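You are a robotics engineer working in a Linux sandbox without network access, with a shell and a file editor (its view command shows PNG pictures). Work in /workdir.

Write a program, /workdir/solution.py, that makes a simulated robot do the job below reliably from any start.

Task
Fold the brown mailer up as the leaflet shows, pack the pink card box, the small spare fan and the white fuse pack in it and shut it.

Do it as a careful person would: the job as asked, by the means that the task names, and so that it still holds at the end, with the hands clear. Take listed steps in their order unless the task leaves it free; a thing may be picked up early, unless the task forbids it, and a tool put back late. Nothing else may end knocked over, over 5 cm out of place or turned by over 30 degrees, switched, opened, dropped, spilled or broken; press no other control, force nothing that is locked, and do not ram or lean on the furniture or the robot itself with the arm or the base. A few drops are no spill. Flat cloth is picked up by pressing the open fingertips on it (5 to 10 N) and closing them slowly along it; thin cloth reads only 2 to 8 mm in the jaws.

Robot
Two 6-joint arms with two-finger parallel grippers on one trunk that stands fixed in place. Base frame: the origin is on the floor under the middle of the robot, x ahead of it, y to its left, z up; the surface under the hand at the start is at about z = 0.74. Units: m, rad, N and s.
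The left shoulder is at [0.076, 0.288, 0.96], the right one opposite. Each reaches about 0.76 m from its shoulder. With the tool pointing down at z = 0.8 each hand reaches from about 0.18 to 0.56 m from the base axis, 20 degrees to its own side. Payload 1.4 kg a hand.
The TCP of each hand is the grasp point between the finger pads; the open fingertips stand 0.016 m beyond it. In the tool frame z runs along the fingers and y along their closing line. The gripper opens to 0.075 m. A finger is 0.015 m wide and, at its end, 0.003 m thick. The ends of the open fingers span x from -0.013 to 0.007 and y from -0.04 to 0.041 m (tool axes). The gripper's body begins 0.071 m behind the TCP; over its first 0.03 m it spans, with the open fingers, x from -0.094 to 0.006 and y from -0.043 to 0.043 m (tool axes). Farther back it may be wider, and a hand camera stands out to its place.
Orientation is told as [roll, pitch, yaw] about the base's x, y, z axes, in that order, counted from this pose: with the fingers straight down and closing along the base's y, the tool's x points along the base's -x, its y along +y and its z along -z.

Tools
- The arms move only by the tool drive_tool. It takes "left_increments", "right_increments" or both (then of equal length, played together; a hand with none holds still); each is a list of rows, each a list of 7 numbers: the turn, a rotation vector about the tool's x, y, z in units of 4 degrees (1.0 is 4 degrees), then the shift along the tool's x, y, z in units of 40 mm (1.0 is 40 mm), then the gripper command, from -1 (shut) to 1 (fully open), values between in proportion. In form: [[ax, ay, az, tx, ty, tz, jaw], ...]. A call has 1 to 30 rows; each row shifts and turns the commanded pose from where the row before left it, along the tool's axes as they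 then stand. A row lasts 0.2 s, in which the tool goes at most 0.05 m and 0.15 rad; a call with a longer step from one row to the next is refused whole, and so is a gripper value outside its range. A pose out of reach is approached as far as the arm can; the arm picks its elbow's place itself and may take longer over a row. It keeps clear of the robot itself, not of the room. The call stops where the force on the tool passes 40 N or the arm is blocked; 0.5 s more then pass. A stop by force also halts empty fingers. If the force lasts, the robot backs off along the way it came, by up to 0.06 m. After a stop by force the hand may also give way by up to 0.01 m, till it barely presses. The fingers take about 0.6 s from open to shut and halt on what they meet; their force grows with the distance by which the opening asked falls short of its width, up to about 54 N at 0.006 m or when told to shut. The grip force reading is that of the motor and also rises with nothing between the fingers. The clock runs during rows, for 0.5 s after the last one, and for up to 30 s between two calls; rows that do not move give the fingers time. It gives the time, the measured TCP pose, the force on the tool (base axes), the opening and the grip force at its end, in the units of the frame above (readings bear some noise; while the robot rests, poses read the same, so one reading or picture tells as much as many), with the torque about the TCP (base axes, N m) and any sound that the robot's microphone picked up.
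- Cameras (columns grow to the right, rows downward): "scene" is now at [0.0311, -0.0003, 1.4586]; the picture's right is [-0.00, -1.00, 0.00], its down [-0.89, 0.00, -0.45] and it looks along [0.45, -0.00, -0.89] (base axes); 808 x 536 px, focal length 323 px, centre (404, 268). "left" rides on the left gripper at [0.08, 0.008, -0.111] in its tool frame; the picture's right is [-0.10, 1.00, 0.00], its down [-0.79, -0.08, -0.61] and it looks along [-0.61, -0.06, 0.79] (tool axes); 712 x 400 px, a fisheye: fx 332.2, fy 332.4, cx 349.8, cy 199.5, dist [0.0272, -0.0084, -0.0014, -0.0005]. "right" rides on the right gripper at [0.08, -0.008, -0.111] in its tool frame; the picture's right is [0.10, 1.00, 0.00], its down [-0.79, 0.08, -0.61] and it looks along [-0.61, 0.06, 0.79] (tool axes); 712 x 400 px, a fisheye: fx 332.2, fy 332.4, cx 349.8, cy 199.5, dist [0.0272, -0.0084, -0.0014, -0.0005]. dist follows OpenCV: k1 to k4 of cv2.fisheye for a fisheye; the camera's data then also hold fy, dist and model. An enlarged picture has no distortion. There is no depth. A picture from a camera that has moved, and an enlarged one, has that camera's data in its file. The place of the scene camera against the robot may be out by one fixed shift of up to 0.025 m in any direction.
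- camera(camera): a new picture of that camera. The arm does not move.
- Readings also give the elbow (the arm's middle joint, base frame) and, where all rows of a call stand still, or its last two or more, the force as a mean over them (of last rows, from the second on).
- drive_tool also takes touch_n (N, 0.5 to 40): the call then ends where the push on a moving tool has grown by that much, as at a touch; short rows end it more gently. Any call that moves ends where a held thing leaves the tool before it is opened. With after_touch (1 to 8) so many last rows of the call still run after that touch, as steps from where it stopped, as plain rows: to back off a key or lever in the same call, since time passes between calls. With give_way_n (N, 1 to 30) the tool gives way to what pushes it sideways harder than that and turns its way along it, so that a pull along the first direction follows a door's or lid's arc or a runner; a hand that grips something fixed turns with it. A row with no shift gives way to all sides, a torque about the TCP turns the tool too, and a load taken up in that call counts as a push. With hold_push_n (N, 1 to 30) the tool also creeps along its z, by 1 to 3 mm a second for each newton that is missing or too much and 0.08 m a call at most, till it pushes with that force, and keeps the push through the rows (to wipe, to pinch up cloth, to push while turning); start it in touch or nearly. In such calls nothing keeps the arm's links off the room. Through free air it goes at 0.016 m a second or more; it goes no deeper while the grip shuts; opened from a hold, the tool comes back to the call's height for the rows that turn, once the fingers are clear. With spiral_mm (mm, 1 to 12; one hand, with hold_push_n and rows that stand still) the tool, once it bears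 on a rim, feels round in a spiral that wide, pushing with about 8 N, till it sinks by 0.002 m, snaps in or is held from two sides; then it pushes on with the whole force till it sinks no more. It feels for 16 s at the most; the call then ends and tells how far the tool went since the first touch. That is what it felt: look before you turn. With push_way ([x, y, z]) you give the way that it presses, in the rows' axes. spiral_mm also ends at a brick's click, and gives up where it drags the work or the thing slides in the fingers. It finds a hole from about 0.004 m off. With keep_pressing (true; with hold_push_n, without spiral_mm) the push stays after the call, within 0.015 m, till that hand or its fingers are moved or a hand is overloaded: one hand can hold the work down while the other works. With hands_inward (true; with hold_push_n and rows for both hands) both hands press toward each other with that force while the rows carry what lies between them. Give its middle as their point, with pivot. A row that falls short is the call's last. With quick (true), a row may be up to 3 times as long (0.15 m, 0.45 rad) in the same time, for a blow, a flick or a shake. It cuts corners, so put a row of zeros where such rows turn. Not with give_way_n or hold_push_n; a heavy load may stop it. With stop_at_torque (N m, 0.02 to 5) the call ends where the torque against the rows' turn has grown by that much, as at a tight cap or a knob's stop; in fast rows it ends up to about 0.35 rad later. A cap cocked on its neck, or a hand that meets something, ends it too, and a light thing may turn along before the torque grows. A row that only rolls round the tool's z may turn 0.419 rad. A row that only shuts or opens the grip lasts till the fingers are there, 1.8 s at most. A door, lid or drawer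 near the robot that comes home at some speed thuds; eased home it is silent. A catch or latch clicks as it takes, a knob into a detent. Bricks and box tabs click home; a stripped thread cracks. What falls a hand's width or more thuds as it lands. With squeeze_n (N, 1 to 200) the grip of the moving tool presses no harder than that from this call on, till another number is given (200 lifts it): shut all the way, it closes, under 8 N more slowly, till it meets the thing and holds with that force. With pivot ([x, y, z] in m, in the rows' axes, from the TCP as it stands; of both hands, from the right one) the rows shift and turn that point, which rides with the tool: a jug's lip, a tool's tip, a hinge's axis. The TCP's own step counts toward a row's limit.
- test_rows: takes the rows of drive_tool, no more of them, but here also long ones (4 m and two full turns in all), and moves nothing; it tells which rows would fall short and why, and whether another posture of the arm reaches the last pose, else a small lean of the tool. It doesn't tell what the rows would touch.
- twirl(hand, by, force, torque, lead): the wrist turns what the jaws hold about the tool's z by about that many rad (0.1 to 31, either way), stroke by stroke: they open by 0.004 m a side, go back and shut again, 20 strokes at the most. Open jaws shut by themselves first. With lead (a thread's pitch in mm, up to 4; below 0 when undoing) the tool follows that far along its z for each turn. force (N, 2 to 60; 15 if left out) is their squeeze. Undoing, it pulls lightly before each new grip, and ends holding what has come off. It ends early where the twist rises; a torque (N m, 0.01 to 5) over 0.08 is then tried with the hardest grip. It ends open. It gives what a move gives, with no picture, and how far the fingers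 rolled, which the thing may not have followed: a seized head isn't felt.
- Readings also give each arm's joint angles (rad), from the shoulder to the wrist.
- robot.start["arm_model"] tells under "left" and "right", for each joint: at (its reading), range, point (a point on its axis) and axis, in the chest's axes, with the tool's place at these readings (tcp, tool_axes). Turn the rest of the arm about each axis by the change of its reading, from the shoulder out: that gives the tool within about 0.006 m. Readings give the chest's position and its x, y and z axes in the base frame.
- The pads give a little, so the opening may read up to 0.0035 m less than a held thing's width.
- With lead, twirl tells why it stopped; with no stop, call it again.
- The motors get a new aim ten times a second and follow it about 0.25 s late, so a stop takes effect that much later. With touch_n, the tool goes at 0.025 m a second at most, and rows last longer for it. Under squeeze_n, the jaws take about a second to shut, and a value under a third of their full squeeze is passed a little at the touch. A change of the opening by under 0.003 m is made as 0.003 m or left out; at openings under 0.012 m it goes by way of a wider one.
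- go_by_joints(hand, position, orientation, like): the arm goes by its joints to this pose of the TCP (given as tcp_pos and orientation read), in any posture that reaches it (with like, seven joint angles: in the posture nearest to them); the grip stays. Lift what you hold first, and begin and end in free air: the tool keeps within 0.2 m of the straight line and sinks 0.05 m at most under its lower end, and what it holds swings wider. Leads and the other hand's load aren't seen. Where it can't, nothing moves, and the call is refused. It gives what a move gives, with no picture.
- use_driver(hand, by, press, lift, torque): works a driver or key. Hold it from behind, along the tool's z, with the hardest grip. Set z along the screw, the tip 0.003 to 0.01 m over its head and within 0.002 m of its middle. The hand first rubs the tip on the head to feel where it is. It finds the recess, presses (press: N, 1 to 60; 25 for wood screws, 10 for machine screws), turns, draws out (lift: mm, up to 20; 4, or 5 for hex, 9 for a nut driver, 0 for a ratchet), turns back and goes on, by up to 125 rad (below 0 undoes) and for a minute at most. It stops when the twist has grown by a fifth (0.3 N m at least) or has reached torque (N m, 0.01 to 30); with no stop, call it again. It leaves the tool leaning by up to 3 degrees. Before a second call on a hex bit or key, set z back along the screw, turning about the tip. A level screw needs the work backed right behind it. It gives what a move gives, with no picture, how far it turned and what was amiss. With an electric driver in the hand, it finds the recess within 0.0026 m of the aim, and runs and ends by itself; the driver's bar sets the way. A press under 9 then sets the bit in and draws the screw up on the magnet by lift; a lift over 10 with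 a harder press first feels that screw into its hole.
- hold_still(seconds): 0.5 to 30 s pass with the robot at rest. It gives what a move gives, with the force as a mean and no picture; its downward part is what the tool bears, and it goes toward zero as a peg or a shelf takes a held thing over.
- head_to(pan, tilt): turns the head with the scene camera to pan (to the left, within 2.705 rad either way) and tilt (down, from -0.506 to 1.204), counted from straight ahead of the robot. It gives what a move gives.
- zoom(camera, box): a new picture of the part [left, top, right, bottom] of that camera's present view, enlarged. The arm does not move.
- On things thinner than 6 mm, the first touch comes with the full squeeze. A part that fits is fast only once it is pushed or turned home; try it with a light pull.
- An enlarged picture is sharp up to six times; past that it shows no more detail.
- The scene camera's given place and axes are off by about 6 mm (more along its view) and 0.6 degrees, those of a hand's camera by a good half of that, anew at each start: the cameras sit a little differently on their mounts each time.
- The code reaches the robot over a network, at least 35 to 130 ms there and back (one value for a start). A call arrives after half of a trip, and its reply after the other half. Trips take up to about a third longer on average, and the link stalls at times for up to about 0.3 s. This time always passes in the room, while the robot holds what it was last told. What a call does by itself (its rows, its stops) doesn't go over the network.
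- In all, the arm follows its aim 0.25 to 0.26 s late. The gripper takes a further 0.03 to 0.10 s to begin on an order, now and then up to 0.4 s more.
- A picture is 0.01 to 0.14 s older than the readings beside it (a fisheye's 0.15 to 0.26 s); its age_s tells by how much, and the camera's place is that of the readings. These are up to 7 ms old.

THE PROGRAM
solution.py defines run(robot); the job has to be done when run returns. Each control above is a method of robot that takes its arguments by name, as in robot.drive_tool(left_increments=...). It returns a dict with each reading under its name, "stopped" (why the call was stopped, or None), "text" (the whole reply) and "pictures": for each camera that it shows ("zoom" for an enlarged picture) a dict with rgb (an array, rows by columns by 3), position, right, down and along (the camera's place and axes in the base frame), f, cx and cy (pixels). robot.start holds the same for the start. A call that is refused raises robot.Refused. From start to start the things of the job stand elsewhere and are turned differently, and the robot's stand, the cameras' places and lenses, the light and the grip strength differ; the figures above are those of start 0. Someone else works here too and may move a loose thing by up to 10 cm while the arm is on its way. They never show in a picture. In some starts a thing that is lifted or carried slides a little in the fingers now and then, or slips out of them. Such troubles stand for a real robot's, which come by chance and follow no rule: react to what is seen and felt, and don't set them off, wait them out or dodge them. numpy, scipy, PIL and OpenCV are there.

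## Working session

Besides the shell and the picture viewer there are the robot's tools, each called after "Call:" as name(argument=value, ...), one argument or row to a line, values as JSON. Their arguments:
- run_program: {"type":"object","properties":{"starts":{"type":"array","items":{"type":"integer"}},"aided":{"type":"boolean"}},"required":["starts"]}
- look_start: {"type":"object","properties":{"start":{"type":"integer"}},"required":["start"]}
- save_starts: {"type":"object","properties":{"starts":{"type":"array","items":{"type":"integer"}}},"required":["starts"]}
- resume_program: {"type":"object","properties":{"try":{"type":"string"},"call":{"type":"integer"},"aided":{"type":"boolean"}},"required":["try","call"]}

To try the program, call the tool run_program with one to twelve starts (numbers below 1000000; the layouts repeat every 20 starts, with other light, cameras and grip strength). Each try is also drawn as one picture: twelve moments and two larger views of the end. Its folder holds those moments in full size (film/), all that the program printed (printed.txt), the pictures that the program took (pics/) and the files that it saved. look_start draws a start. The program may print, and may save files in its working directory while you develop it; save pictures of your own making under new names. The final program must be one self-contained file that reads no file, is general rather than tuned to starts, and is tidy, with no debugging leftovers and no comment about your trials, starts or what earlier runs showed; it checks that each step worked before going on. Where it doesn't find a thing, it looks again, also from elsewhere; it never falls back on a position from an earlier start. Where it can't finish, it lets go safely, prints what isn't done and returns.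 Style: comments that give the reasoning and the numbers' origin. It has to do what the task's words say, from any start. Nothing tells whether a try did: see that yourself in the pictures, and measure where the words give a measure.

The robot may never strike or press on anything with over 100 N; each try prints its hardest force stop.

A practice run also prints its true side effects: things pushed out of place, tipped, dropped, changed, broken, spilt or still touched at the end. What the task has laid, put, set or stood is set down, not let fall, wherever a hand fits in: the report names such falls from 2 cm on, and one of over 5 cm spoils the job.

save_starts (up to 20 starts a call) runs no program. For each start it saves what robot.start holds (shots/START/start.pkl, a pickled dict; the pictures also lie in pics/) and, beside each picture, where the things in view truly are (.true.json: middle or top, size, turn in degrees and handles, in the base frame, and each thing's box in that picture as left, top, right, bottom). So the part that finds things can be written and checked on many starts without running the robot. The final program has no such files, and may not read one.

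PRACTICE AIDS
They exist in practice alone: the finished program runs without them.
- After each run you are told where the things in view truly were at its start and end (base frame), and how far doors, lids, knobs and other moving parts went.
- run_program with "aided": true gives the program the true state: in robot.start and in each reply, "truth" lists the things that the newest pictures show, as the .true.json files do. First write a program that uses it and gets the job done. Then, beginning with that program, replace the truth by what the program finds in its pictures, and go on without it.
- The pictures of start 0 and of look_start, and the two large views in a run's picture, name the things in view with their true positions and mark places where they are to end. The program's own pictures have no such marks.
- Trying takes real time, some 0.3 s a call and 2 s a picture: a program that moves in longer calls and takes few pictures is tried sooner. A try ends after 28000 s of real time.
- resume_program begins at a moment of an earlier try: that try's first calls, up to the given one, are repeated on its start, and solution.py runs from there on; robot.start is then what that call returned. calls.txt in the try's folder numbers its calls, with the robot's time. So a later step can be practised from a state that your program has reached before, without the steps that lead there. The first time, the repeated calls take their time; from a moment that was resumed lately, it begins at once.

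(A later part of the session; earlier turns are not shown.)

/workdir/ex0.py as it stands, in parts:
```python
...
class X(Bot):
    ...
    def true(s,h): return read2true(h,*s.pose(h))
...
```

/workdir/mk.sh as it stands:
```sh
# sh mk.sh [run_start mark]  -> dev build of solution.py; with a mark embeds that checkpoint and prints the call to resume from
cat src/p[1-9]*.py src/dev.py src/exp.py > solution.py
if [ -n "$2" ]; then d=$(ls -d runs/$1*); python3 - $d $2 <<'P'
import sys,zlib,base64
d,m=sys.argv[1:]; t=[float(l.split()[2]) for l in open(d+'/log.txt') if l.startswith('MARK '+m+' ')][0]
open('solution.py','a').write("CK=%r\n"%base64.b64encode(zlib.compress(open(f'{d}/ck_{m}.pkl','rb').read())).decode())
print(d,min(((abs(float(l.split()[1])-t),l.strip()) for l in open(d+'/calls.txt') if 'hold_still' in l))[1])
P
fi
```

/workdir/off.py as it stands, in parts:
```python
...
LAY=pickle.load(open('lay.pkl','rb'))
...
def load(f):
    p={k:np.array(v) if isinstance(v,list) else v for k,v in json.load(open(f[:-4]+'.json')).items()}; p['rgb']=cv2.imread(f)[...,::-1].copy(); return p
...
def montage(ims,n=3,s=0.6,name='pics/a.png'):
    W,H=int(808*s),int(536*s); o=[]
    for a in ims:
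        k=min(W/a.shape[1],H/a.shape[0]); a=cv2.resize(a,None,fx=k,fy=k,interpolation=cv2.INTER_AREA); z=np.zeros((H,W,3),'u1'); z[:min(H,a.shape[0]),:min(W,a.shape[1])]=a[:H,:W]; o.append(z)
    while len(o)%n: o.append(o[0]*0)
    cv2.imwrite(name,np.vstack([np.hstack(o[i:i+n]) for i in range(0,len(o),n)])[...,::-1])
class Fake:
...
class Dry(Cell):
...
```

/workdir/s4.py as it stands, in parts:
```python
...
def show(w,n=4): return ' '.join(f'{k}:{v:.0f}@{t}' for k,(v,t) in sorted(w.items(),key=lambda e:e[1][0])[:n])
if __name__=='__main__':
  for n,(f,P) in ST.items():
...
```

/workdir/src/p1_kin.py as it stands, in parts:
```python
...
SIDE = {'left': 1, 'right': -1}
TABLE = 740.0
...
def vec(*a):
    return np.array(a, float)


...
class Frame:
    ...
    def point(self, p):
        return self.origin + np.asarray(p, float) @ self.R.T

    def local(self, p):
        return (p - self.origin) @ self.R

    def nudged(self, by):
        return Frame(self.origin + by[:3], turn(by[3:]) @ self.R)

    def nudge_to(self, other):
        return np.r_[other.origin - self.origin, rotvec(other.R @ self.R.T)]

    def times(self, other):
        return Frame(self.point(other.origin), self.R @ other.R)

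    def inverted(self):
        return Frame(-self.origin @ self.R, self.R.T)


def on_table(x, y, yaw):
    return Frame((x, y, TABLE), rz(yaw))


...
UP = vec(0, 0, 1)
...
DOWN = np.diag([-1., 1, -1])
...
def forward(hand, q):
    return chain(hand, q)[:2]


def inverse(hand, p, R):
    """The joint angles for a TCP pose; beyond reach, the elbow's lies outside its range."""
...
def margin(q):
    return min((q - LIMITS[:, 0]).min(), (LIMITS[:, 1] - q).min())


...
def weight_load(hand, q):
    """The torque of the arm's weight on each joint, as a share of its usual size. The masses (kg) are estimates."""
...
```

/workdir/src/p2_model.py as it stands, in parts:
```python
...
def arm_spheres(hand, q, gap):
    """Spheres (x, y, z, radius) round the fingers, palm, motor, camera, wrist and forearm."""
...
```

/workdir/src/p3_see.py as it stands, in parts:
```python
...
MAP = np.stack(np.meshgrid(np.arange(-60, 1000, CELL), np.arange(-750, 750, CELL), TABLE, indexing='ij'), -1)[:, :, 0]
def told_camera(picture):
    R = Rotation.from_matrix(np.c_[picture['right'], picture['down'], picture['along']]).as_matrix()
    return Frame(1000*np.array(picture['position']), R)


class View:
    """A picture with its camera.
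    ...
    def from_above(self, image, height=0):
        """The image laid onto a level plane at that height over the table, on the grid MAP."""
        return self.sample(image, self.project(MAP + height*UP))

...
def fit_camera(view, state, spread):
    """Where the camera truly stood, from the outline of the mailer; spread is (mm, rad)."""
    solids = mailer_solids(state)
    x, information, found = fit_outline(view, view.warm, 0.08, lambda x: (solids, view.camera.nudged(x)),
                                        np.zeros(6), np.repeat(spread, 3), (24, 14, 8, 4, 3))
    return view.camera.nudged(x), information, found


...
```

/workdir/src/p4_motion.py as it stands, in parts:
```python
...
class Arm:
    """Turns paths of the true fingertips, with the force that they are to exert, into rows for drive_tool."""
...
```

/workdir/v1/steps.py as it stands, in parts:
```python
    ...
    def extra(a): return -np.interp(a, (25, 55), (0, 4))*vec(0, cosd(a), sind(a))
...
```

Call:
run_program(
  starts=[0,2,7,12],
  aided=true,
)

```text
start 0: the program ran to its end; ended at 255 s after 102 calls; force stops 0; side effects: none; picture: runs/060_start0/film.png
truly, at the start (base frame, m): brown mailer middle [0.323, -0.016, 0.741], turned -94.0 degrees; pink card box middle [0.43, -0.286, 0.748], turned 121.0 degrees; brown mailer inside top [0.327, -0.016, 0.743], turned -94.0 degrees; small spare fan middle [0.427, 0.31, 0.748], turned -158.0 degrees; white fuse pack middle [0.508, -0.228, 0.748], turned 112.0 degrees; brown mailer right inner wall middle [0.311, -0.204, 0.741], turned to -0.0 degrees (shut 90.0, open 0.0); brown mailer left outer wall middle [0.331, 0.104, 0.741], turned to -0.0 degrees (shut 90.0, open 0.0); brown mailer right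 wall top middle [0.313, -0.171, 0.741], turned to -0.0 degrees (shut 90.0, open 0.0); brown mailer left wall top middle [0.333, 0.138, 0.741], turned to -0.0 degrees (shut 90.0, open 0.0); brown mailer left front ear middle [0.249, 0.096, 0.741], turned to -0.0 degrees (shut 90.0, open 0.0); brown mailer left back ear middle [0.412, 0.086, 0.741], turned to 0.0 degrees (shut 90.0, open 0.0); brown mailer right outer wall middle [0.316, -0.136, 0.741], turned to -0.0 degrees (shut 90.0, open 0.0); brown mailer left inner wall middle [0.335, 0.172, 0.741], turned to -0.0 degrees (shut 90.0, open 0.0); brown mailer right back ear middle [0.398, -0.129, 0.741], turned to 0.0 degrees (shut 90.0, open 0.0); brown mailer front wall middle [0.241, -0.011, 0.741], turned to -0.0 degrees (shut 90.0, open 0.0); brown mailer back wall middle [0.406, -0.021, 0.741], turned to -0.0 degrees (shut 90.0, open 0.0)
truly, at the end (base frame, m): brown mailer middle [0.323, -0.016, 0.741], turned -94.0 degrees; pink card box middle [0.43, -0.286, 0.748], turned 121.0 degrees; brown mailer inside top [0.327, -0.016, 0.743], turned -94.0 degrees; small spare fan middle [0.427, 0.31, 0.748], turned -158.0 degrees; white fuse pack middle [0.508, -0.228, 0.748], turned 112.0 degrees; brown mailer right inner wall middle [0.311, -0.204, 0.741], turned to -0.0 degrees (shut 90.0, open 0.0); brown mailer left inner wall middle [0.335, 0.172, 0.741], turned to -0.0 degrees (shut 90.0, open 0.0); brown mailer right wall top middle [0.313, -0.171, 0.741], turned to -0.0 degrees (shut 90.0, open 0.0); brown mailer left wall top middle [0.333, 0.138, 0.741], turned to -0.0 degrees (shut 90.0, open 0.0); brown mailer right outer wall middle [0.316, -0.136, 0.741], turned to -0.0 degrees (shut 90.0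, open 0.0); brown mailer right front ear middle [0.235, -0.118, 0.741], turned to -0.0 degrees (shut 90.0, open 0.0); brown mailer left front ear middle [0.249, 0.096, 0.741], turned to -0.0 degrees (shut 90.0, open 0.0); brown mailer left outer wall middle [0.331, 0.104, 0.741], turned to -0.0 degrees (shut 90.0, open 0.0)
truly, parts that move: brown mailer right inner wall turns from 90 (shut) to 0 (open) degrees: -0 at the start, -0 to -0 on the way, -0 at the end; brown mailer left outer wall turns from 90 (shut) to 0 (open) degrees: -0 at the start, -0 to -0 on the way, -0 at the end; brown mailer right wall top turns from 90 (shut) to 0 (open) degrees: -0 at the start, -0 to -0 on the way, -0 at the end; brown mailer left wall top turns from 90 (shut) to 0 (open) degrees: -0 at the start, -0 to -0 on the way, -0 at the end; brown mailer left front ear turns from 90 (shut) to 0 (open) degrees: -0 at the start, -0 to -0 on the way, -0 at the end; brown mailer left back ear turns from 90 (shut) to 0 (open) degrees: 0 at the start, 0 to 0 on the way, 0 at the end; brown mailer right outer wall turns from 90 (shut) to 0 (open) degrees: -0 at the start, -0 to -0 on the way, -0 at the end; brown mailer left inner wall turns from 90 (shut) to 0 (open) degrees: -0 at the start, -0 to -0 on the way, -0 at the end

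start 2: the program ran to its end; ended at 256 s after 102 calls; force stops 0; side effects: none; picture: runs/060_start2/film.png
truly, at the start (base frame, m): brown mailer middle [0.496, -0.114, 0.741], turned -109.0 degrees; pink card box middle [0.568, -0.359, 0.748], turned 101.0 degrees; brown mailer inside top [0.5, -0.116, 0.743], turned -109.0 degrees; small spare fan middle [0.45, 0.184, 0.748], turned 99.0 degrees; white fuse pack middle [0.49, -0.401, 0.748], turned -113.0 degrees; brown mailer left front ear middle [0.455, 0.014, 0.741], turned to -0.0 degrees (shut 90.0, open 0.0); brown mailer front wall middle [0.418, -0.087, 0.741], turned to 0.0 degrees (shut 90.0, open 0.0); brown mailer right front ear middle [0.383, -0.189, 0.741], turned to -0.0 degrees (shut 90.0, open 0.0); brown mailer left outer wall middle [0.536, -0.001, 0.741], turned to -0.0 degrees (shut 90.0, open 0.0); brown mailer left wall top middle [0.547, 0.032, 0.741], turned to -0.0 degrees (shut 90.0, open 0.0); brown mailer left inner wall middle [0.558, 0.064, 0.741], turned to -0.0 degrees (shut 90.0, open 0.0); brown mailer right inner wall middle [0.433, -0.292, 0.741], turned to -0.0 degrees (shut 90.0, open 0.0); brown mailer right outer wall middle [0.456, -0.227, 0.741], turned to -0.0 degrees (shut 90.0, open 0.0); brown mailer left back ear middle [0.608, -0.04, 0.741], turned to 0.0 degrees (shut 90.0, open 0.0); brown mailer right wall top middle [0.445, -0.26, 0.741], turned to -0.0 degrees (shut 90.0, open 0.0); brown mailer back wall middle [0.574, -0.142, 0.741], turned to -0.0 degrees (shut 90.0, open 0.0)
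truly, at the end (base frame, m): brown mailer middle [0.496, -0.114, 0.741], turned -109.0 degrees; pink card box middle [0.568, -0.359, 0.748], turned 101.0 degrees; brown mailer inside top [0.5, -0.116, 0.743], turned -109.0 degrees; small spare fan middle [0.45, 0.184, 0.748], turned 99.0 degrees; white fuse pack middle [0.49, -0.401, 0.748], turned -113.0 degrees; brown mailer right inner wall middle [0.433, -0.292, 0.741], turned to -0.0 degrees (shut 90.0, open 0.0); brown mailer right wall top middle [0.445, -0.26, 0.741], turned to -0.0 degrees (shut 90.0, open 0.0); brown mailer right front ear middle [0.383, -0.189, 0.741], turned to -0.0 degrees (shut 90.0, open 0.0); brown mailer right outer wall middle [0.456, -0.227, 0.741], turned to -0.0 degrees (shut 90.0, open 0.0); brown mailer right back ear middle [0.537, -0.243, 0.741], turned to 0.0 degrees (shut 90.0, open 0.0)
truly, parts that move: brown mailer left front ear turns from 90 (shut) to 0 (open) degrees: -0 at the start, -0 to -0 on the way, -0 at the end; brown mailer front wall turns from 90 (shut) to 0 (open) degrees: 0 at the start, 0 to 0 on the way, 0 at the end; brown mailer right front ear turns from 90 (shut) to 0 (open) degrees: -0 at the start, -0 to -0 on the way, -0 at the end; brown mailer left outer wall turns from 90 (shut) to 0 (open) degrees: -0 at the start, -0 to -0 on the way, -0 at the end; brown mailer left wall top turns from 90 (shut) to 0 (open) degrees: -0 at the start, -0 to -0 on the way, -0 at the end; brown mailer left inner wall turns from 90 (shut) to 0 (open) degrees: -0 at the start, -0 to -0 on the way, -0 at the end; brown mailer right inner wall turns from 90 (shut) to 0 (open) degrees: -0 at the start, -0 to -0 on the way, -0 at the end; brown mailer right outer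 wall turns from 90 (shut) to 0 (open) degrees: -0 at the start, -0 to -0 on the way, -0 at the end

start 7: the program ran to its end; ended at 247 s after 98 calls; force stops 0; side effects: none; picture: runs/060_start7/film.png
truly, at the start (base frame, m): brown mailer middle [0.471, -0.017, 0.741], turned -84.0 degrees; pink card box middle [0.396, -0.326, 0.748], turned 34.0 degrees; brown mailer inside top [0.475, -0.017, 0.743], turned -84.0 degrees; small spare fan middle [0.555, 0.193, 0.748], turned 56.0 degrees; white fuse pack middle [0.508, -0.331, 0.748], turned 91.0 degrees; brown mailer right front ear middle [0.401, -0.132, 0.741], turned to -0.0 degrees (shut 90.0, open 0.0); brown mailer right inner wall middle [0.49, -0.205, 0.741], turned to -0.0 degrees (shut 90.0, open 0.0); brown mailer right wall top middle [0.487, -0.171, 0.741], turned to -0.0 degrees (shut 90.0, open 0.0); brown mailer right outer wall middle [0.483, -0.136, 0.741], turned to -0.0 degrees (shut 90.0, open 0.0); brown mailer front wall middle [0.389, -0.026, 0.741], turned to 0.0 degrees (shut 90.0, open 0.0); brown mailer right back ear middle [0.563, -0.116, 0.741], turned to 0.0 degrees (shut 90.0, open 0.0); brown mailer left inner wall middle [0.451, 0.171, 0.741], turned to -0.0 degrees (shut 90.0, open 0.0); brown mailer left front ear middle [0.379, 0.082, 0.741], turned to -0.0 degrees (shut 90.0, open 0.0); brown mailer back wall middle [0.554, -0.008, 0.741], turned to -0.0 degrees (shut 90.0, open 0.0); brown mailer left wall top middle [0.455, 0.137, 0.741], turned to -0.0 degrees (shut 90.0, open 0.0); brown mailer right lid wing middle [0.645, -0.1, 0.741], turned to 0.0 degrees (shut 90.0, open 0.0)
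truly, at the end (base frame, m): brown mailer middle [0.471, -0.017, 0.741], turned -84.0 degrees; pink card box middle [0.396, -0.326, 0.748], turned 34.0 degrees; brown mailer inside top [0.475, -0.017, 0.743], turned -84.0 degrees; small spare fan middle [0.555, 0.193, 0.748], turned 56.0 degrees; white fuse pack middle [0.508, -0.331, 0.748], turned 91.0 degrees; brown mailer left inner wall middle [0.451, 0.171, 0.741], turned to -0.0 degrees (shut 90.0, open 0.0); brown mailer right inner wall middle [0.49, -0.205, 0.741], turned to -0.0 degrees (shut 90.0, open 0.0); brown mailer right front ear middle [0.401, -0.132, 0.741], turned to -0.0 degrees (shut 90.0, open 0.0)
truly, parts that move: brown mailer right front ear turns from 90 (shut) to 0 (open) degrees: -0 at the start, -0 to -0 on the way, -0 at the end; brown mailer right inner wall turns from 90 (shut) to 0 (open) degrees: -0 at the start, -0 to -0 on the way, -0 at the end; brown mailer right wall top turns from 90 (shut) to 0 (open) degrees: -0 at the start, -0 to -0 on the way, -0 at the end; brown mailer right outer wall turns from 90 (shut) to 0 (open) degrees: -0 at the start, -0 to -0 on the way, -0 at the end; brown mailer front wall turns from 90 (shut) to 0 (open) degrees: 0 at the start, 0 to 0 on the way, 0 at the end; brown mailer right back ear turns from 90 (shut) to 0 (open) degrees: 0 at the start, 0 to 0 on the way, 0 at the end; brown mailer left inner wall turns from 90 (shut) to 0 (open) degrees: -0 at the start, -0 to -0 on the way, -0 at the end; brown mailer left front ear turns from 90 (shut) to 0 (open) degrees: -0 at the start, -0 to -0 on the way, -0 at the end

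start 12: the program crashed; ended at 10 s after 3 calls; force stops 0; side effects: none; picture: runs/060_start12/film.png
truly, at the start (base frame, m): brown mailer middle [0.495, -0.156, 0.741], turned 31.0 degrees; pink card box middle [0.505, -0.424, 0.748], turned 88.0 degrees; brown mailer inside top [0.493, -0.153, 0.743], turned 31.0 degrees; small spare fan middle [0.351, 0.165, 0.748], turned -77.0 degrees; white fuse pack middle [0.404, -0.495, 0.748], turned 62.0 degrees; brown mailer left lid wing middle [0.324, -0.068, 0.741], turned to 0.0 degrees (shut 90.0, open 0.0); brown mailer tuck flap middle [0.369, 0.051, 0.741], turned to -0.0 degrees (shut 90.0, open 0.0); brown mailer lid middle [0.41, -0.016, 0.741], turned to -0.0 degrees (shut 90.0, open 0.0); brown mailer left back ear middle [0.361, -0.142, 0.741], turned to 0.0 degrees (shut 90.0, open 0.0); brown mailer back wall middle [0.452, -0.085, 0.741], turned to -0.0 degrees (shut 90.0, open 0.0); brown mailer left inner wall middle [0.334, -0.254, 0.741], turned to -0.0 degrees (shut 90.0, open 0.0); brown mailer left wall top middle [0.363, -0.237, 0.741], turned to -0.0 degrees (shut 90.0, open 0.0); brown mailer left front ear middle [0.445, -0.282, 0.741], turned to -0.0 degrees (shut 90.0, open 0.0); brown mailer right lid wing middle [0.495, 0.036, 0.741], turned to 0.0 degrees (shut 90.0, open 0.0); brown mailer left outer wall middle [0.392, -0.218, 0.741], turned to -0.0 degrees (shut 90.0, open 0.0); brown mailer right back ear middle [0.545, -0.031, 0.741], turned to 0.0 degrees (shut 90.0, open 0.0)
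truly, at the end (base frame, m): brown mailer middle [0.495, -0.156, 0.741], turned 31.0 degrees; pink card box middle [0.505, -0.424, 0.748], turned 88.0 degrees; brown mailer inside top [0.493, -0.153, 0.743], turned 31.0 degrees; small spare fan middle [0.351, 0.165, 0.748], turned -77.0 degrees; white fuse pack middle [0.404, -0.495, 0.748], turned 62.0 degrees; brown mailer left inner wall middle [0.334, -0.254, 0.741], turned to -0.0 degrees (shut 90.0, open 0.0); brown mailer left wall top middle [0.363, -0.237, 0.741], turned to -0.0 degrees (shut 90.0, open 0.0); brown mailer left front ear middle [0.445, -0.282, 0.741], turned to -0.0 degrees (shut 90.0, open 0.0); brown mailer left outer wall middle [0.392, -0.218, 0.741], turned to -0.0 degrees (shut 90.0, open 0.0); brown mailer left back ear middle [0.361, -0.142, 0.741], turned to 0.0 degrees (shut 90.0, open 0.0); brown mailer front wall middle [0.538, -0.227, 0.741], turned to 0.0 degrees (shut 90.0, open 0.0); brown mailer left lid wing middle [0.324, -0.068, 0.741], turned to 0.0 degrees (shut 90.0, open 0.0); brown mailer back wall middle [0.452, -0.085, 0.741], turned to -0.0 degrees (shut 90.0, open 0.0); brown mailer lid middle [0.41, -0.016, 0.741], turned to -0.0 degrees (shut 90.0, open 0.0); brown mailer right front ear middle [0.629, -0.17, 0.741], turned to -0.0 degrees (shut 90.0, open 0.0)
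truly, parts that move: brown mailer left lid wing turns from 90 (shut) to 0 (open) degrees: 0 at the start, 0 to 0 on the way, 0 at the end; brown mailer tuck flap turns from 90 (shut) to 0 (open) degrees: -0 at the start, -0 to -0 on the way, -0 at the end; brown mailer lid turns from 90 (shut) to 0 (open) degrees: -0 at the start, -0 to -0 on the way, -0 at the end; brown mailer left back ear turns from 90 (shut) to 0 (open) degrees: 0 at the start, 0 to 0 on the way, 0 at the end; brown mailer back wall turns from 90 (shut) to 0 (open) degrees: -0 at the start, -0 to -0 on the way, -0 at the end; brown mailer left inner wall turns from 90 (shut) to 0 (open) degrees: -0 at the start, -0 to -0 on the way, -0 at the end; brown mailer left wall top turns from 90 (shut) to 0 (open) degrees: -0 at the start, -0 to -0 on the way, -0 at the end; brown mailer left front ear turns from 90 (shut) to 0 (open) degrees: -0 at the start, -0 to -0 on the way, -0 at the end
Traceback (most recent call last):
  File "solution.py", line 1035, in run
    c.note(robot.head_to(pan=0, tilt=1.05)); c.survey(); say('survey', c.edge, c.leaflet, c.mailer, time.process_time()-t)
                                             ~~~~~~~~^^
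  File "solution.py", line 863, in survey
    self.travel(hand, WORLD, dict(parked(hand), p=parked(hand)['p'] + vec(abs(shift), -s*shift, 0)))
    ~~~~~~~~~~~^^^^^^^^^^^^^^^^^^^^^^^^^^^^^^^^^^^^^^^^^^^^^^^^^^^^^^^^^^^^^^^^^^^^^^^^^^^^^^^^^^^^^
  File "solution.py", line 802, in travel
    self.move(frame, **{hand: self.route(hand, frame, goal)})
    ~~~~~~~~~^^^^^^^^^^^^^^^^^^^^^^^^^^^^^^^^^^^^^^^^^^^^^^^^
  File "solution.py", line 750, in move
    raise Trouble(reply['stopped'].split(';')[0])
<run_path>.Trouble: stopped in row 10 (left hand): the arm was blocked (forearm on something outside)
```

```bash
cd /workdir && wc -l src/*.py; for s in 0 2 7 12; do echo == $s; grep -v sight runs/060_start$s/log.txt | cut -c1-220; grep sight runs/060_start$s/log.txt | awk '{printf "%s ",$3}'; echo; done; ls runs/060_start12 runs/060_start12/film runs/060_start2/pics | head -30
```

```text
   54 src/dev.py
    9 src/exp.py
  181 src/p1_kin.py
  161 src/p2_model.py
  223 src/p3_see.py
  245 src/p4_motion.py
  168 src/p5_cell.py
 1041 total
== 0
survey 256.5 696.0 {'x': np.float64(333.9414923354132), 'y': np.float64(-17.95270296191993), 'yaw': np.float64(-93.86357144300959)} 1.507065457
   seen wrong1833 n120 x=334(+10.9~0.2) y=-18(-1.9~0.2) yaw=-94(+0.1~0.0)
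   seen wrong1728 n113 x=334(+10.9~0.2) y=-18(-1.9~0.2) yaw=-94(+0.1~0.0)
CAL cost 88 rms [1.1 1.  2.7 0.7 0.6 1.  0.4 1.6 0.9 1.2 1.5 0.5 0.6 0.7 1.  1.1 0.5 1.1 0.9 0.9 1.1 0.7 0.3 1.1] blank err [np.float64(0.1), np.float64(9.7), np.float64(2.2)]
    [-36.6   1.2  -7.3  25.4   8.2  28.8   0.    5.1  22.1   3.6  -0.8   0.4   3.8  -0.2  -3.5  -0.8 -15.9  -0.5]
    [ 21.9  -8.2 -11.3 -37.6 -22.2   9.6  -0.    7.4  11.2  10.6   3.3   4.7   6.6  -1.8  -2.3   0.6  -0.2   0.7]
edge 241.5 672.0 [ 5.4 -2.3 -6.   6.3 15.2 37.7] 23.08298954
   seen wrong1747 n293 x=323(+0.2~0.1) y=-6(+9.6~0.1) yaw=-92(+2.2~0.0)
   seen wrong1776 n293 x=323(+0.2~0.1) y=-6(+9.6~0.1) yaw=-92(+2.2~0.0)
MARK cal 253.0
   search pink [ 435. -273.  120.] 1.14
   fit pink [ 439.  -272.5  122.7] 0.74
pink card box [ 9.  13.5] 1.7332134918243156
   search black [414. 321.  20.] 1.1
   fit black [415.5 323.2  23.5] 0.63
small spare fan [-11.5  13.2] 1.5203974504459836
   search white [ 516. -213.  110.] 1.2
   fit white [ 514.7 -211.8  114.5] 0.84
white fuse pack [ 6.7 16.2] 2.4696107351391987
143 210 96 249 203 243 238 165 170 225 190 151 282 239 264 172 192 221 225 234 253 166 157 159 
== 2
survey 385.5 759.0 {'x': np.float64(483.1408804771577), 'y': np.float64(-117.69956748989479), 'yaw': np.float64(-109.88795622157807)} 1.336608281
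   seen wrong2460 n296 x=483(-12.8~0.1) y=-118(-3.7~0.1) yaw=-110(-0.9~0.0)
   seen wrong2513 n296 x=483(-12.8~0.1) y=-118(-3.7~0.1) yaw=-110(-0.9~0.0)
CAL cost 95 rms [0.9 4.5 1.2 1.5 0.8 1.4 0.9 0.8 0.8 1.  2.1 0.7 0.7 0.7 0.9 0.8 0.7 0.9 0.8 0.6 0.3 0.8 1.3 0.6] blank err [np.float64(-6.3), np.float64(1.4), np.float64(-0.2)]
    [-16.2  -9.8  12.3   4.2 -24.3   9.8  -0.    4.9  12.8   5.2  -2.3  -2.2  -0.9  -3.3  -4.7  -6.3   1.2   0.6]
    [ 3.3 -9.8  9.1  9.1  3.  51.9  0.   4.7  2.7  8.   1.1  4.  -1.6 -2.   6.4  0.8 -0.2  1.6]
edge 391.5 762.0 [ 4.8 -4.8 -0.3  3.9 -0.5 14.6] 22.584870940000002
   seen wrong2533 n301 x=490(-6.3~0.1) y=-113(+1.3~0.1) yaw=-109(-0.2~0.0)
   seen wrong2528 n300 x=490(-6.3~0.1) y=-113(+1.3~0.1) yaw=-109(-0.2~0.0)
MARK cal 253.5
   search pink [ 555. -354.  100.] 1.16
   fit pink [ 562.6 -357.5  101.2] 1.0
pink card box [-5.4  1.5] 0.1548299761715839
   search black [441. 186.  10.] 1.11
   fit black [442.8 186.7   9.5] 0.69
small spare fan [-7.2  2.7] 0.5234562668190961
   search white [ 486. -402.   70.] 1.19
   fit white [ 484.6 -400.6   67.3] 0.93
white fuse pack [-5.4  0.4] 0.28515886499172893
235 155 192 219 167 247 205 248 78 200 277 217 155 232 224 127 166 239 214 124 196 236 259 135 
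== 7
survey 298.5 765.0 {'x': np.float64(472.49677169835), 'y': np.float64(-17.718448261785305), 'yaw': np.float64(-84.03399082232269)} 1.302025278
   seen wrong234 n215 x=473(+1.6~0.1) y=-18(-0.8~0.1) yaw=-84(-0.0~0.0)
CAL cost 71 rms [1.1 1.5 0.6 0.8 1.  1.2 0.4 0.7 1.2 0.9 0.9 1.2 0.8 1.5 0.7 1.1 1.1 1.1 0.6 0.8 0.8 1.1 0.7 0.7] blank err [np.float64(-0.6), np.float64(7.8), np.float64(0.9)]
    [-23.1  -2.5   8.5  14.1   6.7  26.5   0.    2.6   5.9   2.7   0.9  -2.1   1.6  -2.6  -3.9  -4.8  -3.9   0.2]
    [  6.6  -2.5  -5.8 -16.1 -24.2  -5.3  -0.    5.8   2.5  10.1   1.6   9.   -3.7   4.5  -3.5   5.8  -0.2  -1.2]
edge 295.5 759.0 [ 2.7  0.5 -8.7  3.5  0.6 16.2] 21.131808092
   seen wrong194 n393 x=470(-0.6~0.1) y=-9(+7.8~0.1) yaw=-83(+0.9~0.0)
MARK cal 244.8
   search pink [ 396. -318.   40.] 1.16
   fit pink [ 400.9 -321.    34.8] 0.99
pink card box [4.9 5. ] 0.7526032495127382
   search black [546. 201.  60.] 1.12
   fit black [550.3 202.8  57. ] 0.63
small spare fan [-4.7  9.8] 0.98230537435618
   search white [ 516. -327.   90.] 1.2
   fit white [ 513.  -324.    92.6] 0.99
white fuse pack [5. 7.] 1.646542256446068
150 264 277 302 191 238 228 169 176 347 188 172 331 229 352 248 196 331 170 214 178 208 213 273 
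== 12
   NOTE stopped in row 10 (left hand): the arm was blocked (forearm on something outside); the commanded pose is now the measured one

runs/060_start12:
calls.txt
film
film.png
log.txt
pics
printed.txt
solution.py

runs/060_start12/film:
00_0s.png
01_0s.png
02_0s.png
03_8s.png
04_8s.png
05_8s.png
06_8s.png
07_8s.png
08_8s.png
09_10s.png
10_10s.png
11_10s.png

runs/060_start2/pics:
000_left.json
000_left.png
000_right.json
000_right.png
000_scene.json
000_scene.png
```

View /workdir/runs/060_start12/film.png

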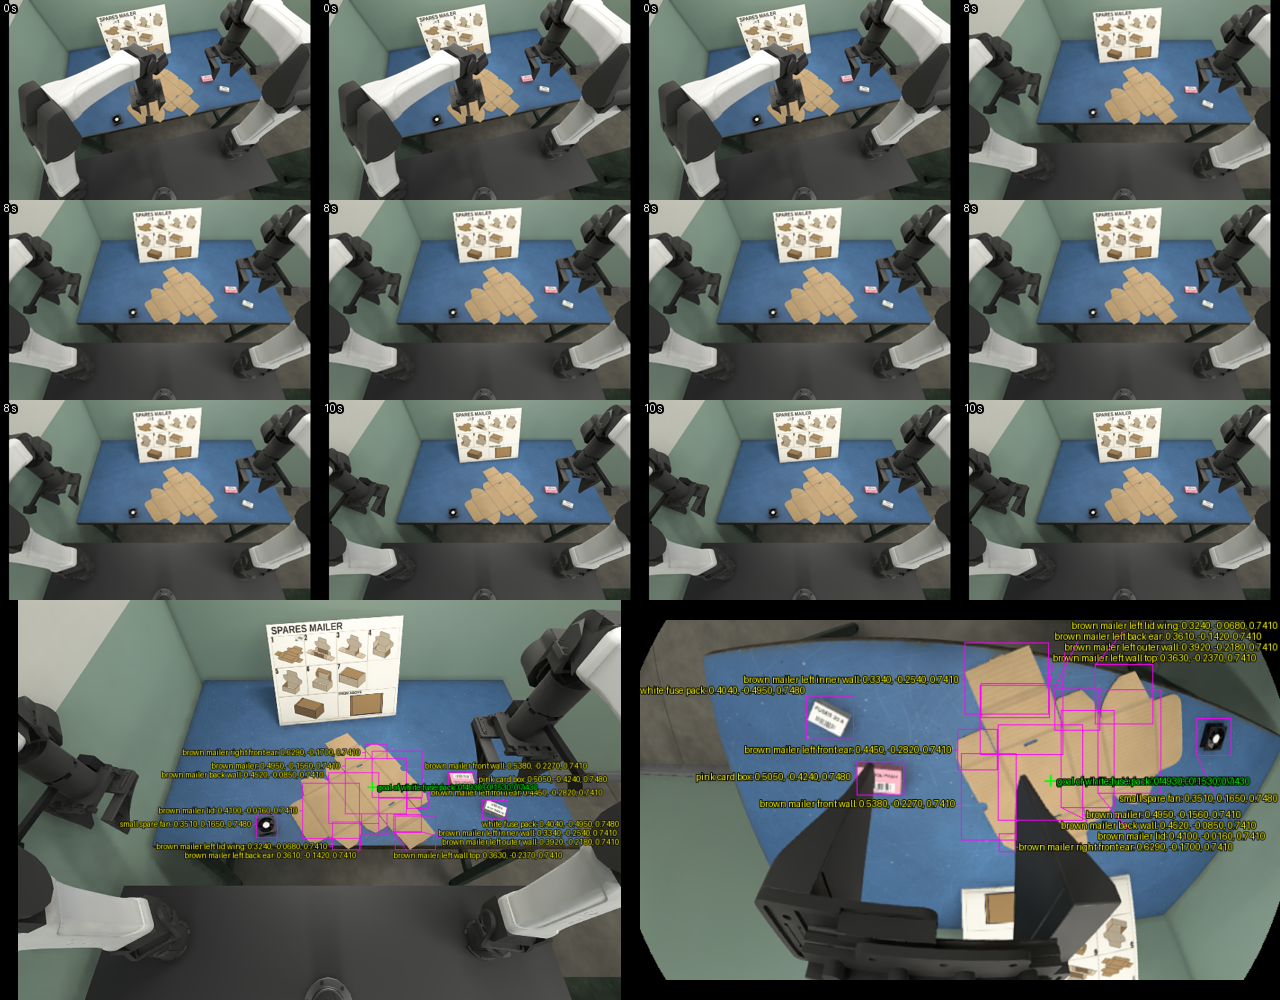

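```bash
cd /workdir && cat > t_.py <<'E'
from off import *
for n in range(20):
    c=Dry(n); p=c.robot.start['pictures']['scene']; v=View(p,told_camera(p)); v.camera=fit_camera(v,c.mailer,(15,.01))[0]
    blue=cv2.morphologyEx((v.from_above(v.blue)>.5).astype('u1'),cv2.MORPH_OPEN,np.ones((5,5),'u1')); y=MAP[0,:,1][blue.any(0)]
    S=arm_spheres('left',inverse('left',*c.arms['left'].measured),75)
    print(n,c.edge,y.min(),y.max(),round((S[:,1]+S[:,3]).max()),end=' | ')
print()
for p in [(215,470,950),(250,420,934),(260,380,950),(240,340,950),(280,350,1000)]:
    q=inverse('left',vec(*p)+16*UP,DOWN); S=arm_spheres('left',q,75); print(p,round(margin(q),2),(S[:,1]+S[:,3]).max())
E
python3 t_.py; cat runs/060_start12/calls.txt; cat old/t6.py | head -30
```

```text
0 250 -615.0 525.0 254 | 1 350 -618.0 573.0 243 | 2 400 -666.0 525.0 254 | 3 250 -609.0 573.0 300 | 4 300 -615.0 576.0 236 | 5 300 -663.0 522.0 265 | 6 350 -717.0 474.0 234 | 7 300 -567.0 624.0 487 | 8 250 -669.0 525.0 256 | 9 300 -618.0 570.0 252 | 10 250 -615.0 573.0 259 | 11 250 -720.0 477.0 250 | 12 300 -720.0 474.0 212 | 13 350 -615.0 576.0 303 | 14 300 -621.0 576.0 289 | 15 350 -564.0 621.0 251 | 16 350 -666.0 528.0 486 | 17 300 -567.0 624.0 286 | 18 350 -567.0 627.0 240 | 19 300 -516.0 675.0 302 | 
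(215, 470, 950) 0.27 547.7242528953473
(250, 420, 934) 0.34 487.09741561779515
(260, 380, 950) 0.27 439.1352868044401
(240, 340, 950) 0.26 397.50000000000006
(280, 350, 1000) 0.08 407.50000000000006
1 1.2 s head_to
2 7.9 s drive_tool
3 10.4 s drive_tool
from lib1 import *
from scipy.optimize import least_squares
D=pickle.load(open('cal.pkl','rb'))
def grav(h,q):
    p,R,P,A=chain(h,q)
    pts=[((P[1]+P[2])/2,1.4,1),((P[2]+P[3])/2,1.0,2),((P[3]+P[4])/2,0.45,3),(P[4]+R@[0,0,0.01],0.4,4),(P[4]+R@[0.008,0,0.085],0.75,5)]
    return np.array([sum(np.cross(c-P[j],[0,0,-9.81*m])@A[j] for c,m,k in pts if k>=j) for j in range(6)])
for key,L in D.items():
  h=key[1]; L=[l for l in L if l['n']>100]
  for l in L: l['g']=grav(h,l['q']); l['s']=np.clip((l['qc']-l['q'])/0.005,-1,1); l['S']=np.linalg.cholesky(l['H']).T/0.35
  for use in ('o','og','ogb','ogbs','ogbsk'):
    def res(x,out=False):
        r=[];E=[]
        for l in L:
            q=l['q']+x[:6]+('g' in use)*x[12:18]*l['g']/np.array([1,6,5,1.5,0.5,0.1])+('b' in use)*x[18:24]*np.tanh(l['g']/0.03)*[0,0,0,1,1,1]+('s' in use)*x[24:30]*l['s']+('k' in use)*x[30:36]*(l['q']-[0.6,0.6,1.3,0.8,1.57,0])
            p,R=fk(h,q); pos=p+R@(l['mp']+x[6:9]); C=R@rv(x[9:12])@l['mR']
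            e=np.r_[pos-l['pos']-l['x'][:3],logR(C@l['C'].T@rv(l['x'][3:]).T)]
            r.append(l['S']@e); E.append(np.r_[e[:3]+np.cross(e[3:],p-pos),e[3:]])
        if out: return np.array(E)
        return np.r_[np.ravel(r),x/0.02]
    s=least_squares(res,np.zeros(36),loss='soft_l1',f_scale=5,x_scale=0.01); E=res(s.x,True)*1000
    print(key,use,'cost',round(s.cost),'rms mm/mrad',np.round(E.std(0),1))
    if use in('ogbsk',): print(np.round(s.x*1000,1).reshape(6,6))
```

```bash
cd /workdir && python3 - <<'E'
from off import *
f=[sorted(glob.glob(f'runs/060_start{s}/pics/*scene.png'))[-1] for s in (0,2,7)]+['runs/060_start12/film/11_10s.png']
montage([cv2.imread(x)[...,::-1] for x in f],2,0.9)
E
```

```text
(no output)
```

View /workdir/pics/a.png

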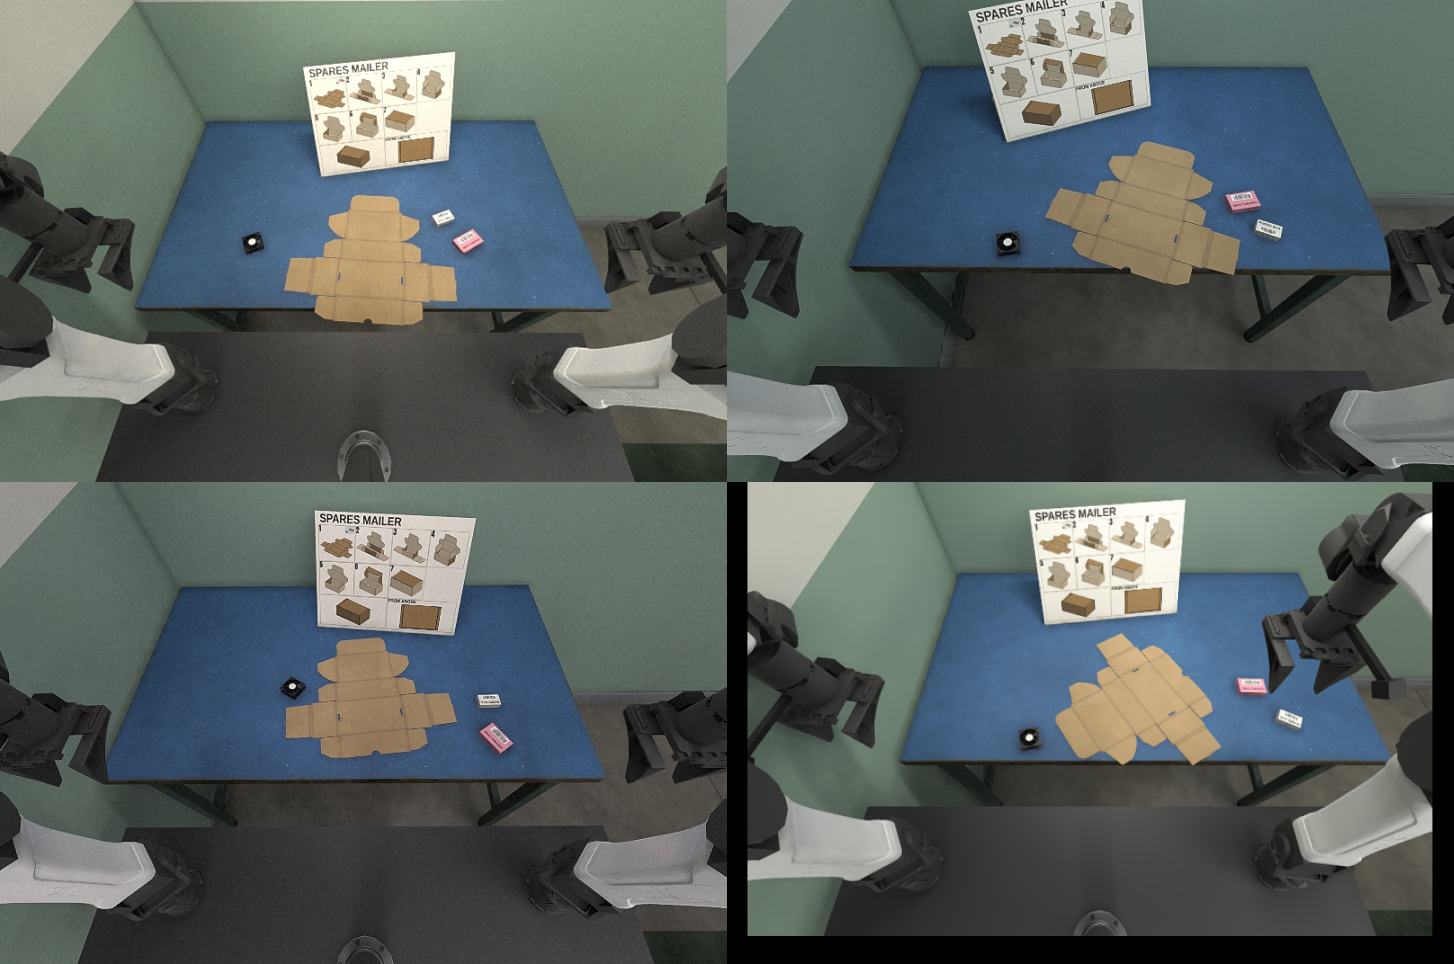

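```bash
cd /workdir && cat > cal2.py <<'E'
from off import *
import sys
D=[]
for d in sorted(glob.glob('runs/06[0-9]_start*/sights.pkl')):
    n=int(d.split('start')[1].split('/')[0]); S=pickle.load(open(d,'rb')); st=dict(Fake(n%20).start); 
    m=LAY[n%20]['blank']; true=on_table(m['x'],m['y'],m['yaw'])
    for h in SIDE:
        arm=Arm(h,st); L=[]
        for hh,q,c,b,w in S:
            if hh==h:
                T=true.times(Frame(*b).inverted()); K=np.kron(np.eye(2),T.R); L.append((q,T.times(Frame(*c)),w@K.T,weight_load(h,q)))
        D.append((n,h,arm.mount,L))
def fit(extra,g0,sd_sag=0.01,show=False,sd_off=0.025):
    """extra(g,q,load)->joint error"""
    def per(g,n,h,mount,L,out=False):
        us=np.repeat((sd_off,sd_sag,2.5,0.004),(6,6,3,3))
        def res(x):
            y=x*us; M=mount.nudged(y[12:]); return np.concatenate([x]+[w@c.nudge_to(Frame(*forward(h,q+y[:6]+y[6:12]*l+extra(g,q,l))).times(M)) for q,c,w,l in L])
        x=np.zeros(18); r0=res(x); J=np.stack([(res(1e-3*e)-r0)/1e-3 for e in np.eye(18)],1)
        for _ in range(2): x=x-np.linalg.lstsq(J,res(x),rcond=None)[0]
        return x*us if out else res(x)
    def allr(g): return np.concatenate([per(g,*d) for d in D]+[g/0.03])
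    g=np.array(g0,float)
    if len(g):
        r0=allr(g); J=np.stack([(allr(g+1e-4*e)-r0)/1e-4 for e in np.eye(len(g))],1)
        for _ in range(4):
            r=allr(g); w=(1+(r/2.5)**2)**-.5; g=g-np.linalg.lstsq(J*w[:,None],r*w,rcond=None)[0]
        sd=np.diag(np.linalg.inv(J.T@J))**.5
    else: sd=g
    r=allr(g); print('cost',round((2*6.25*(np.sqrt(1+r**2/6.25)-1)).sum()),'n',len(r)-18*len(D),g*1e3,sd*1e3)
    if show:
        for d in D: print(d[:2],per(g,*d,True)*np.repeat((1000,1,1000),(12,3,3)))
    return g
if __name__=='__main__':
    fit(lambda g,q,l:0,[],show=True)
    fit(lambda g,q,l:g*l,np.zeros(6))
    fit(lambda g,q,l:g*l,np.zeros(6),0.002)
    fit(lambda g,q,l:g[:6]*l+g[6:]*np.tanh(l/0.05),np.zeros(12),0.002,show=True)
    fit(lambda g,q,l:g[:6]*l+g[6:]*(q-vec(.5,.5,1.5,.7,1.57,0)),np.zeros(12),0.002)
E
python3 cal2.py
```

```text
cost 1158 n 432 [] []
(0, 'left') [-10.1  31.7 -52.3  45.8   8.4  19.4  -0.   -2.   21.3  11.6  -4.2  -9.6   3.5  -0.    1.2  -1.2 -15.6  -0.4]
(0, 'right') [ -3.9 -39.2  26.8 -55.9 -21.9  20.9   0.   15.5  14.6   1.5   6.8   3.9   6.4  -1.1  -7.1  -0.4   1.4   0.7]
(2, 'left') [-20.6   1.9  -7.1  11.9 -24.7   9.3   0.    2.9  12.6   9.1  -2.6  -8.   -1.5  -4.5  -2.2  -7.2   2.4   1.2]
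(2, 'right') [ -1.9   8.5 -15.4  21.8   2.7  46.1  -0.    1.7  -1.1  14.2  -0.2   0.6  -1.7  -1.7   9.3   1.4  -0.4   1.7]
(7, 'left') [-10.6  11.1  -8.8  22.7   6.   23.4   0.    0.7   0.3   7.8  -0.1  -4.4   1.1  -3.   -1.5  -4.3  -3.3   0.4]
(7, 'right') [ -7.6 -14.8   8.8 -20.1 -23.6  -3.4   0.    8.6   3.3   7.3   3.2  10.9  -3.2   4.5  -5.    5.9  -1.1  -1.5]
cost 1150 n 438 [ 0.   4.3  9.   8.1  0.  -1.1] [30.   4.1  4.5  4.2  4.1  4.4]
cost 1209 n 438 [ 0.   3.2  8.9  8.7 -0.1  1. ] [30.   1.   2.1  1.4  1.   1.9]
cost 1206 n 444 [ 0.   3.2  9.1  8.9 -2.   5.  -0.   1.9 -8.4 -0.2  1.4 -1.1] [30.   1.   2.1  2.   1.6  3.8 30.   9.7  9.8  0.8  0.9  0.9]
(0, 'left') [-10.5  28.1 -35.5  47.3   8.2  18.6   0.   -4.3   3.1   3.1  -2.5  -1.3   3.6  -0.    1.4  -1.  -15.6  -0.4]
(0, 'right') [ -3.7 -35.3  37.  -56.7 -21.4  20.9  -0.    9.8   1.9  -3.3   4.    0.2   6.3  -0.9  -7.4   0.2   1.3   0.7]
(2, 'left') [-20.8  -0.5   3.5  13.5 -24.8   8.4  -0.   -0.2   0.8   0.4  -1.5  -1.7  -1.6  -4.5  -2.   -7.1   2.2   1.2]
(2, 'right') [ -1.6   6.7 -16.2  21.9   3.3  46.3   0.   -1.5  -0.7   2.   -0.1   0.3  -1.8  -1.7   9.2   1.4  -0.4   1.8]
(7, 'left') [-10.6   8.6  -9.1  23.1   6.   23.    0.   -2.   -0.9   0.5   0.   -1.1   1.2  -3.   -1.4  -4.5  -3.6   0.4]
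(7, 'right') [ -7.6 -14.   13.  -22.3 -23.5  -3.3   0.    4.   -0.9  -0.6   1.9   2.4  -3.3   4.5  -5.2   5.9  -1.2  -1.4]
cost 1193 n 444 [  0.    1.9  12.6   3.2 -17.6  -0.8   1.4   2.4   0.2  -3.7 -19.3  -0.7] [30.   2.7  3.5  4.1  5.4  2.3  0.7  3.   1.1  2.6  6.   0.3]
```

```bash
cd /workdir && cat > t_.py <<'E'
from off import *
A={}
for n in range(20):
    T={t['name']:1000*np.array(t['centre'][:2]) for f in glob.glob(f'shots/{n}/pics/*.true.json') for t in json.load(open(f))['things'] if 'mailer' in t['name'] and 'goal' not in t['name'] and 'inside' not in t['name']}
    A[n]=T
P={n:vec(*LAY[n]['blank'].values()) for n in A}
for it in range(5):
    M={}
    for n,T in A.items():
        for k,p in T.items(): M.setdefault(k,[]).append(on_table(*P[n]).local(vec(*p,TABLE))[:2])
    M={k:np.mean(v,0) for k,v in M.items()}
    for n,T in A.items(): P[n]=least_squares(lambda x:np.ravel([on_table(*x).point((*M[k],0))[:2]-p for k,p in T.items()]),P[n]).x
print({k[13:]:v for k,v in M.items()})
for n in A: print(n,P[n]-vec(*LAY[n]['blank'].values()),end=' '); LAY[n]['blank']=dict(zip(('x','y','yaw'),P[n]))
pickle.dump(LAY,open('lay.pkl','wb'))
E
python3 t_.py; cat > t_.py <<'E'
from cal2 import *
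fit(lambda g,q,l:g*l,np.zeros(6),0.004,True)
n,h,mount,L=D[0]
for n,h,mount,L in D[:4]:
    us=np.repeat((.025,.01,3.5,0.006),(6,6,3,3))
    def err(y): return np.array([c.nudge_to(Frame(*forward(h,q+y[:6]+y[6:12]*l)).times(mount.nudged(y[12:]))) for q,c,w,l in L])
    y=least_squares(lambda x:np.r_[x,np.ravel([l[2]@e for l,e in zip(L,err(x*us))])],np.zeros(18)).x*us
    print(n,h)
    for e,l in zip(err(y),L): print(e*np.repeat((1,1000),3),l[2]@e,np.degrees(l[0]).round())
    break
E
python3 t_.py
```

```text
{'': array([-0.1, -0. ]), 'right inner wall': array([188.6,   0.1]), 'left outer wall': array([-120.2,   -0.2]), 'right wall top': array([154.8,   0.1]), 'left wall top': array([-154.7,   -0.4]), 'left front ear': array([-107.6,  -81.8]), 'left back ear': array([-107.7,   81.4]), 'right outer wall': array([119.9,  -0.1]), 'left inner wall': array([-188.8,   -0.5]), 'right back ear': array([107.4,  81.6]), 'front wall': array([  0.1, -82.7]), 'back wall': array([-0.2, 83. ]), 'tuck flap': array([ -0.6, 242.1]), 'lid': array([ -0.5, 164.2]), 'left lid wing': array([-100.4,  163.9]), 'right lid wing': array([ 99.6, 164.2]), 'right front ear': array([107.6, -81.6])}
0 [ 0.4 -0.2  0.3] 1 [0.1 0.3 0.4] 2 [-0.1 -0.3 -0.4] 3 [-0.1 -0.2 -0.4] 4 [-0.4  0.2 -0. ] 5 [0.3 0.2 0.1] 6 [0.  0.1 0. ] 7 [ 0.1 -0.  -0.2] 8 [0.2 0.4 0.4] 9 [ 0.5  0.  -0.2] 10 [ 0.1 -0.3 -0. ] 11 [-0.3  0.1  0.4] 12 [ 0.  -0.1  0.2] 13 [-0.   0.5 -0.2] 14 [ 0.4 -0.   0.4] 15 [ 0.3 -0.1  0.2] 16 [-0.   0.1 -0.6] 17 [-0.   0.3  0.1] 18 [ 0.4 -0.1 -0.5] 19 [ 0.  -0.1  0.3] cost 1135 n 438 [ 0.   3.4  9.   8.3 -0.3  0.7] [30.   1.7  2.5  2.   1.8  2.4]
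(0, 'left') [-11.7  30.  -45.   46.1   8.1  21.7  -0.   -5.1   6.2   3.2  -3.2  -4.7   3.3  -0.2   1.4  -1.  -15.1  -0.4]
(0, 'right') [ -3.5 -34.4  22.1 -53.6 -22.   17.1   0.   10.9   5.3  -4.6   6.6   2.1   6.7  -1.2  -6.8  -0.    0.7   0.7]
(2, 'left') [-19.9   3.9 -12.   15.  -25.3   4.9  -0.   -0.6   4.    1.9  -1.5  -3.6  -1.6  -4.3  -1.9  -7.6   1.5   1.2]
(2, 'right') [ -3.4   4.9 -15.8  17.5   3.1  50.5   0.   -1.5  -3.    3.6  -0.3   0.4  -2.   -1.8   9.    1.3   0.6   1.9]
(7, 'left') [-10.4  12.8 -18.2  23.7   5.9  20.9  -0.   -2.6  -2.4   1.1  -0.2  -2.9   1.   -2.9  -1.5  -4.3  -3.3   0.4]
(7, 'right') [ -8.  -15.2   8.1 -21.6 -23.3  -0.9  -0.    4.9  -3.2  -0.5   2.5   6.4  -3.3   4.5  -5.    5.7  -0.8  -1.4]
0 left
[-5.5  7.3 -2.  -8.4 -9.7  6. ] [-3.5  4.8 -2.2 -2.4 -1.1  1.7] [  20.   50.   58.   67.   91. -108.]
[ 0.4 -2.6 -0.1 -2.   1.2  2.6] [ 0.5 -3.3 -0.2 -0.5  0.3  0.8] [ 54.  39. 103.  28. 130. -78.]
[ 36.6 -15.2  -7.   -4.5  14.1 -92. ] [ 0.4 -5.1 -2.7  1.  -1.1 -4.9] [ 33.  32. 122. -31.  72. -40.]
[-2.   0.4 -1.3  3.7 -1.5 -0.6] [-1.9  0.2 -1.6  1.  -0.4 -0.2] [ 27.  12. 105.  54.  92.  20.]
[-1.3 -0.6  2.3  4.8  7.1  2.9] [-2.7 -0.1  0.7  1.2  1.6  0.9] [ 33.  -9. 135.  50. 118. -96.]
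[-2.7 -0.2  3.4  3.6  4.  -3. ] [-3.  -1.3  1.8  1.1  0.9 -0.9] [ -7. -32. 143.  45.  63. -77.]
[-2.3  2.2 -1.3 -1.9 -6.9  3.5] [-2.3  3.2 -0.9 -0.7 -1.9  1.1] [-18.  17. 126.  55.  50. -97.]
[ -8.    1.1  -2.6  12.4 -13.3  13.9] [-5.5  4.6 -2.3  2.3 -1.8  3.8] [-23.  47.  92.  66.  39.  12.]
[ -6.6   1.3   1.  -16.5  -9.7   3.6] [-4.2 -0.9  0.6 -4.1 -1.6  1. ] [26. 70. 44. 78. 33. 88.]
[ 0.  -1.2  2.3 -3.1 -0.3  6.8] [-0.4 -1.5  2.3 -1.5 -0.   1.8] [ 66.  42.  64.  60. 117.  95.]
[-2.4 -5.   3.1  8.4 -3.3  5.4] [-1.3 -2.2  1.7  1.5 -0.9  1.5] [  9. -12. 158.  -3.  45. 106.]
[-1.3 -4.8  7.8 17.2  2.5  3.7] [-1.3 -6.2  1.8  3.7  0.7  1.1] [ 47. -28. 161. -12.  92. -50.]
```

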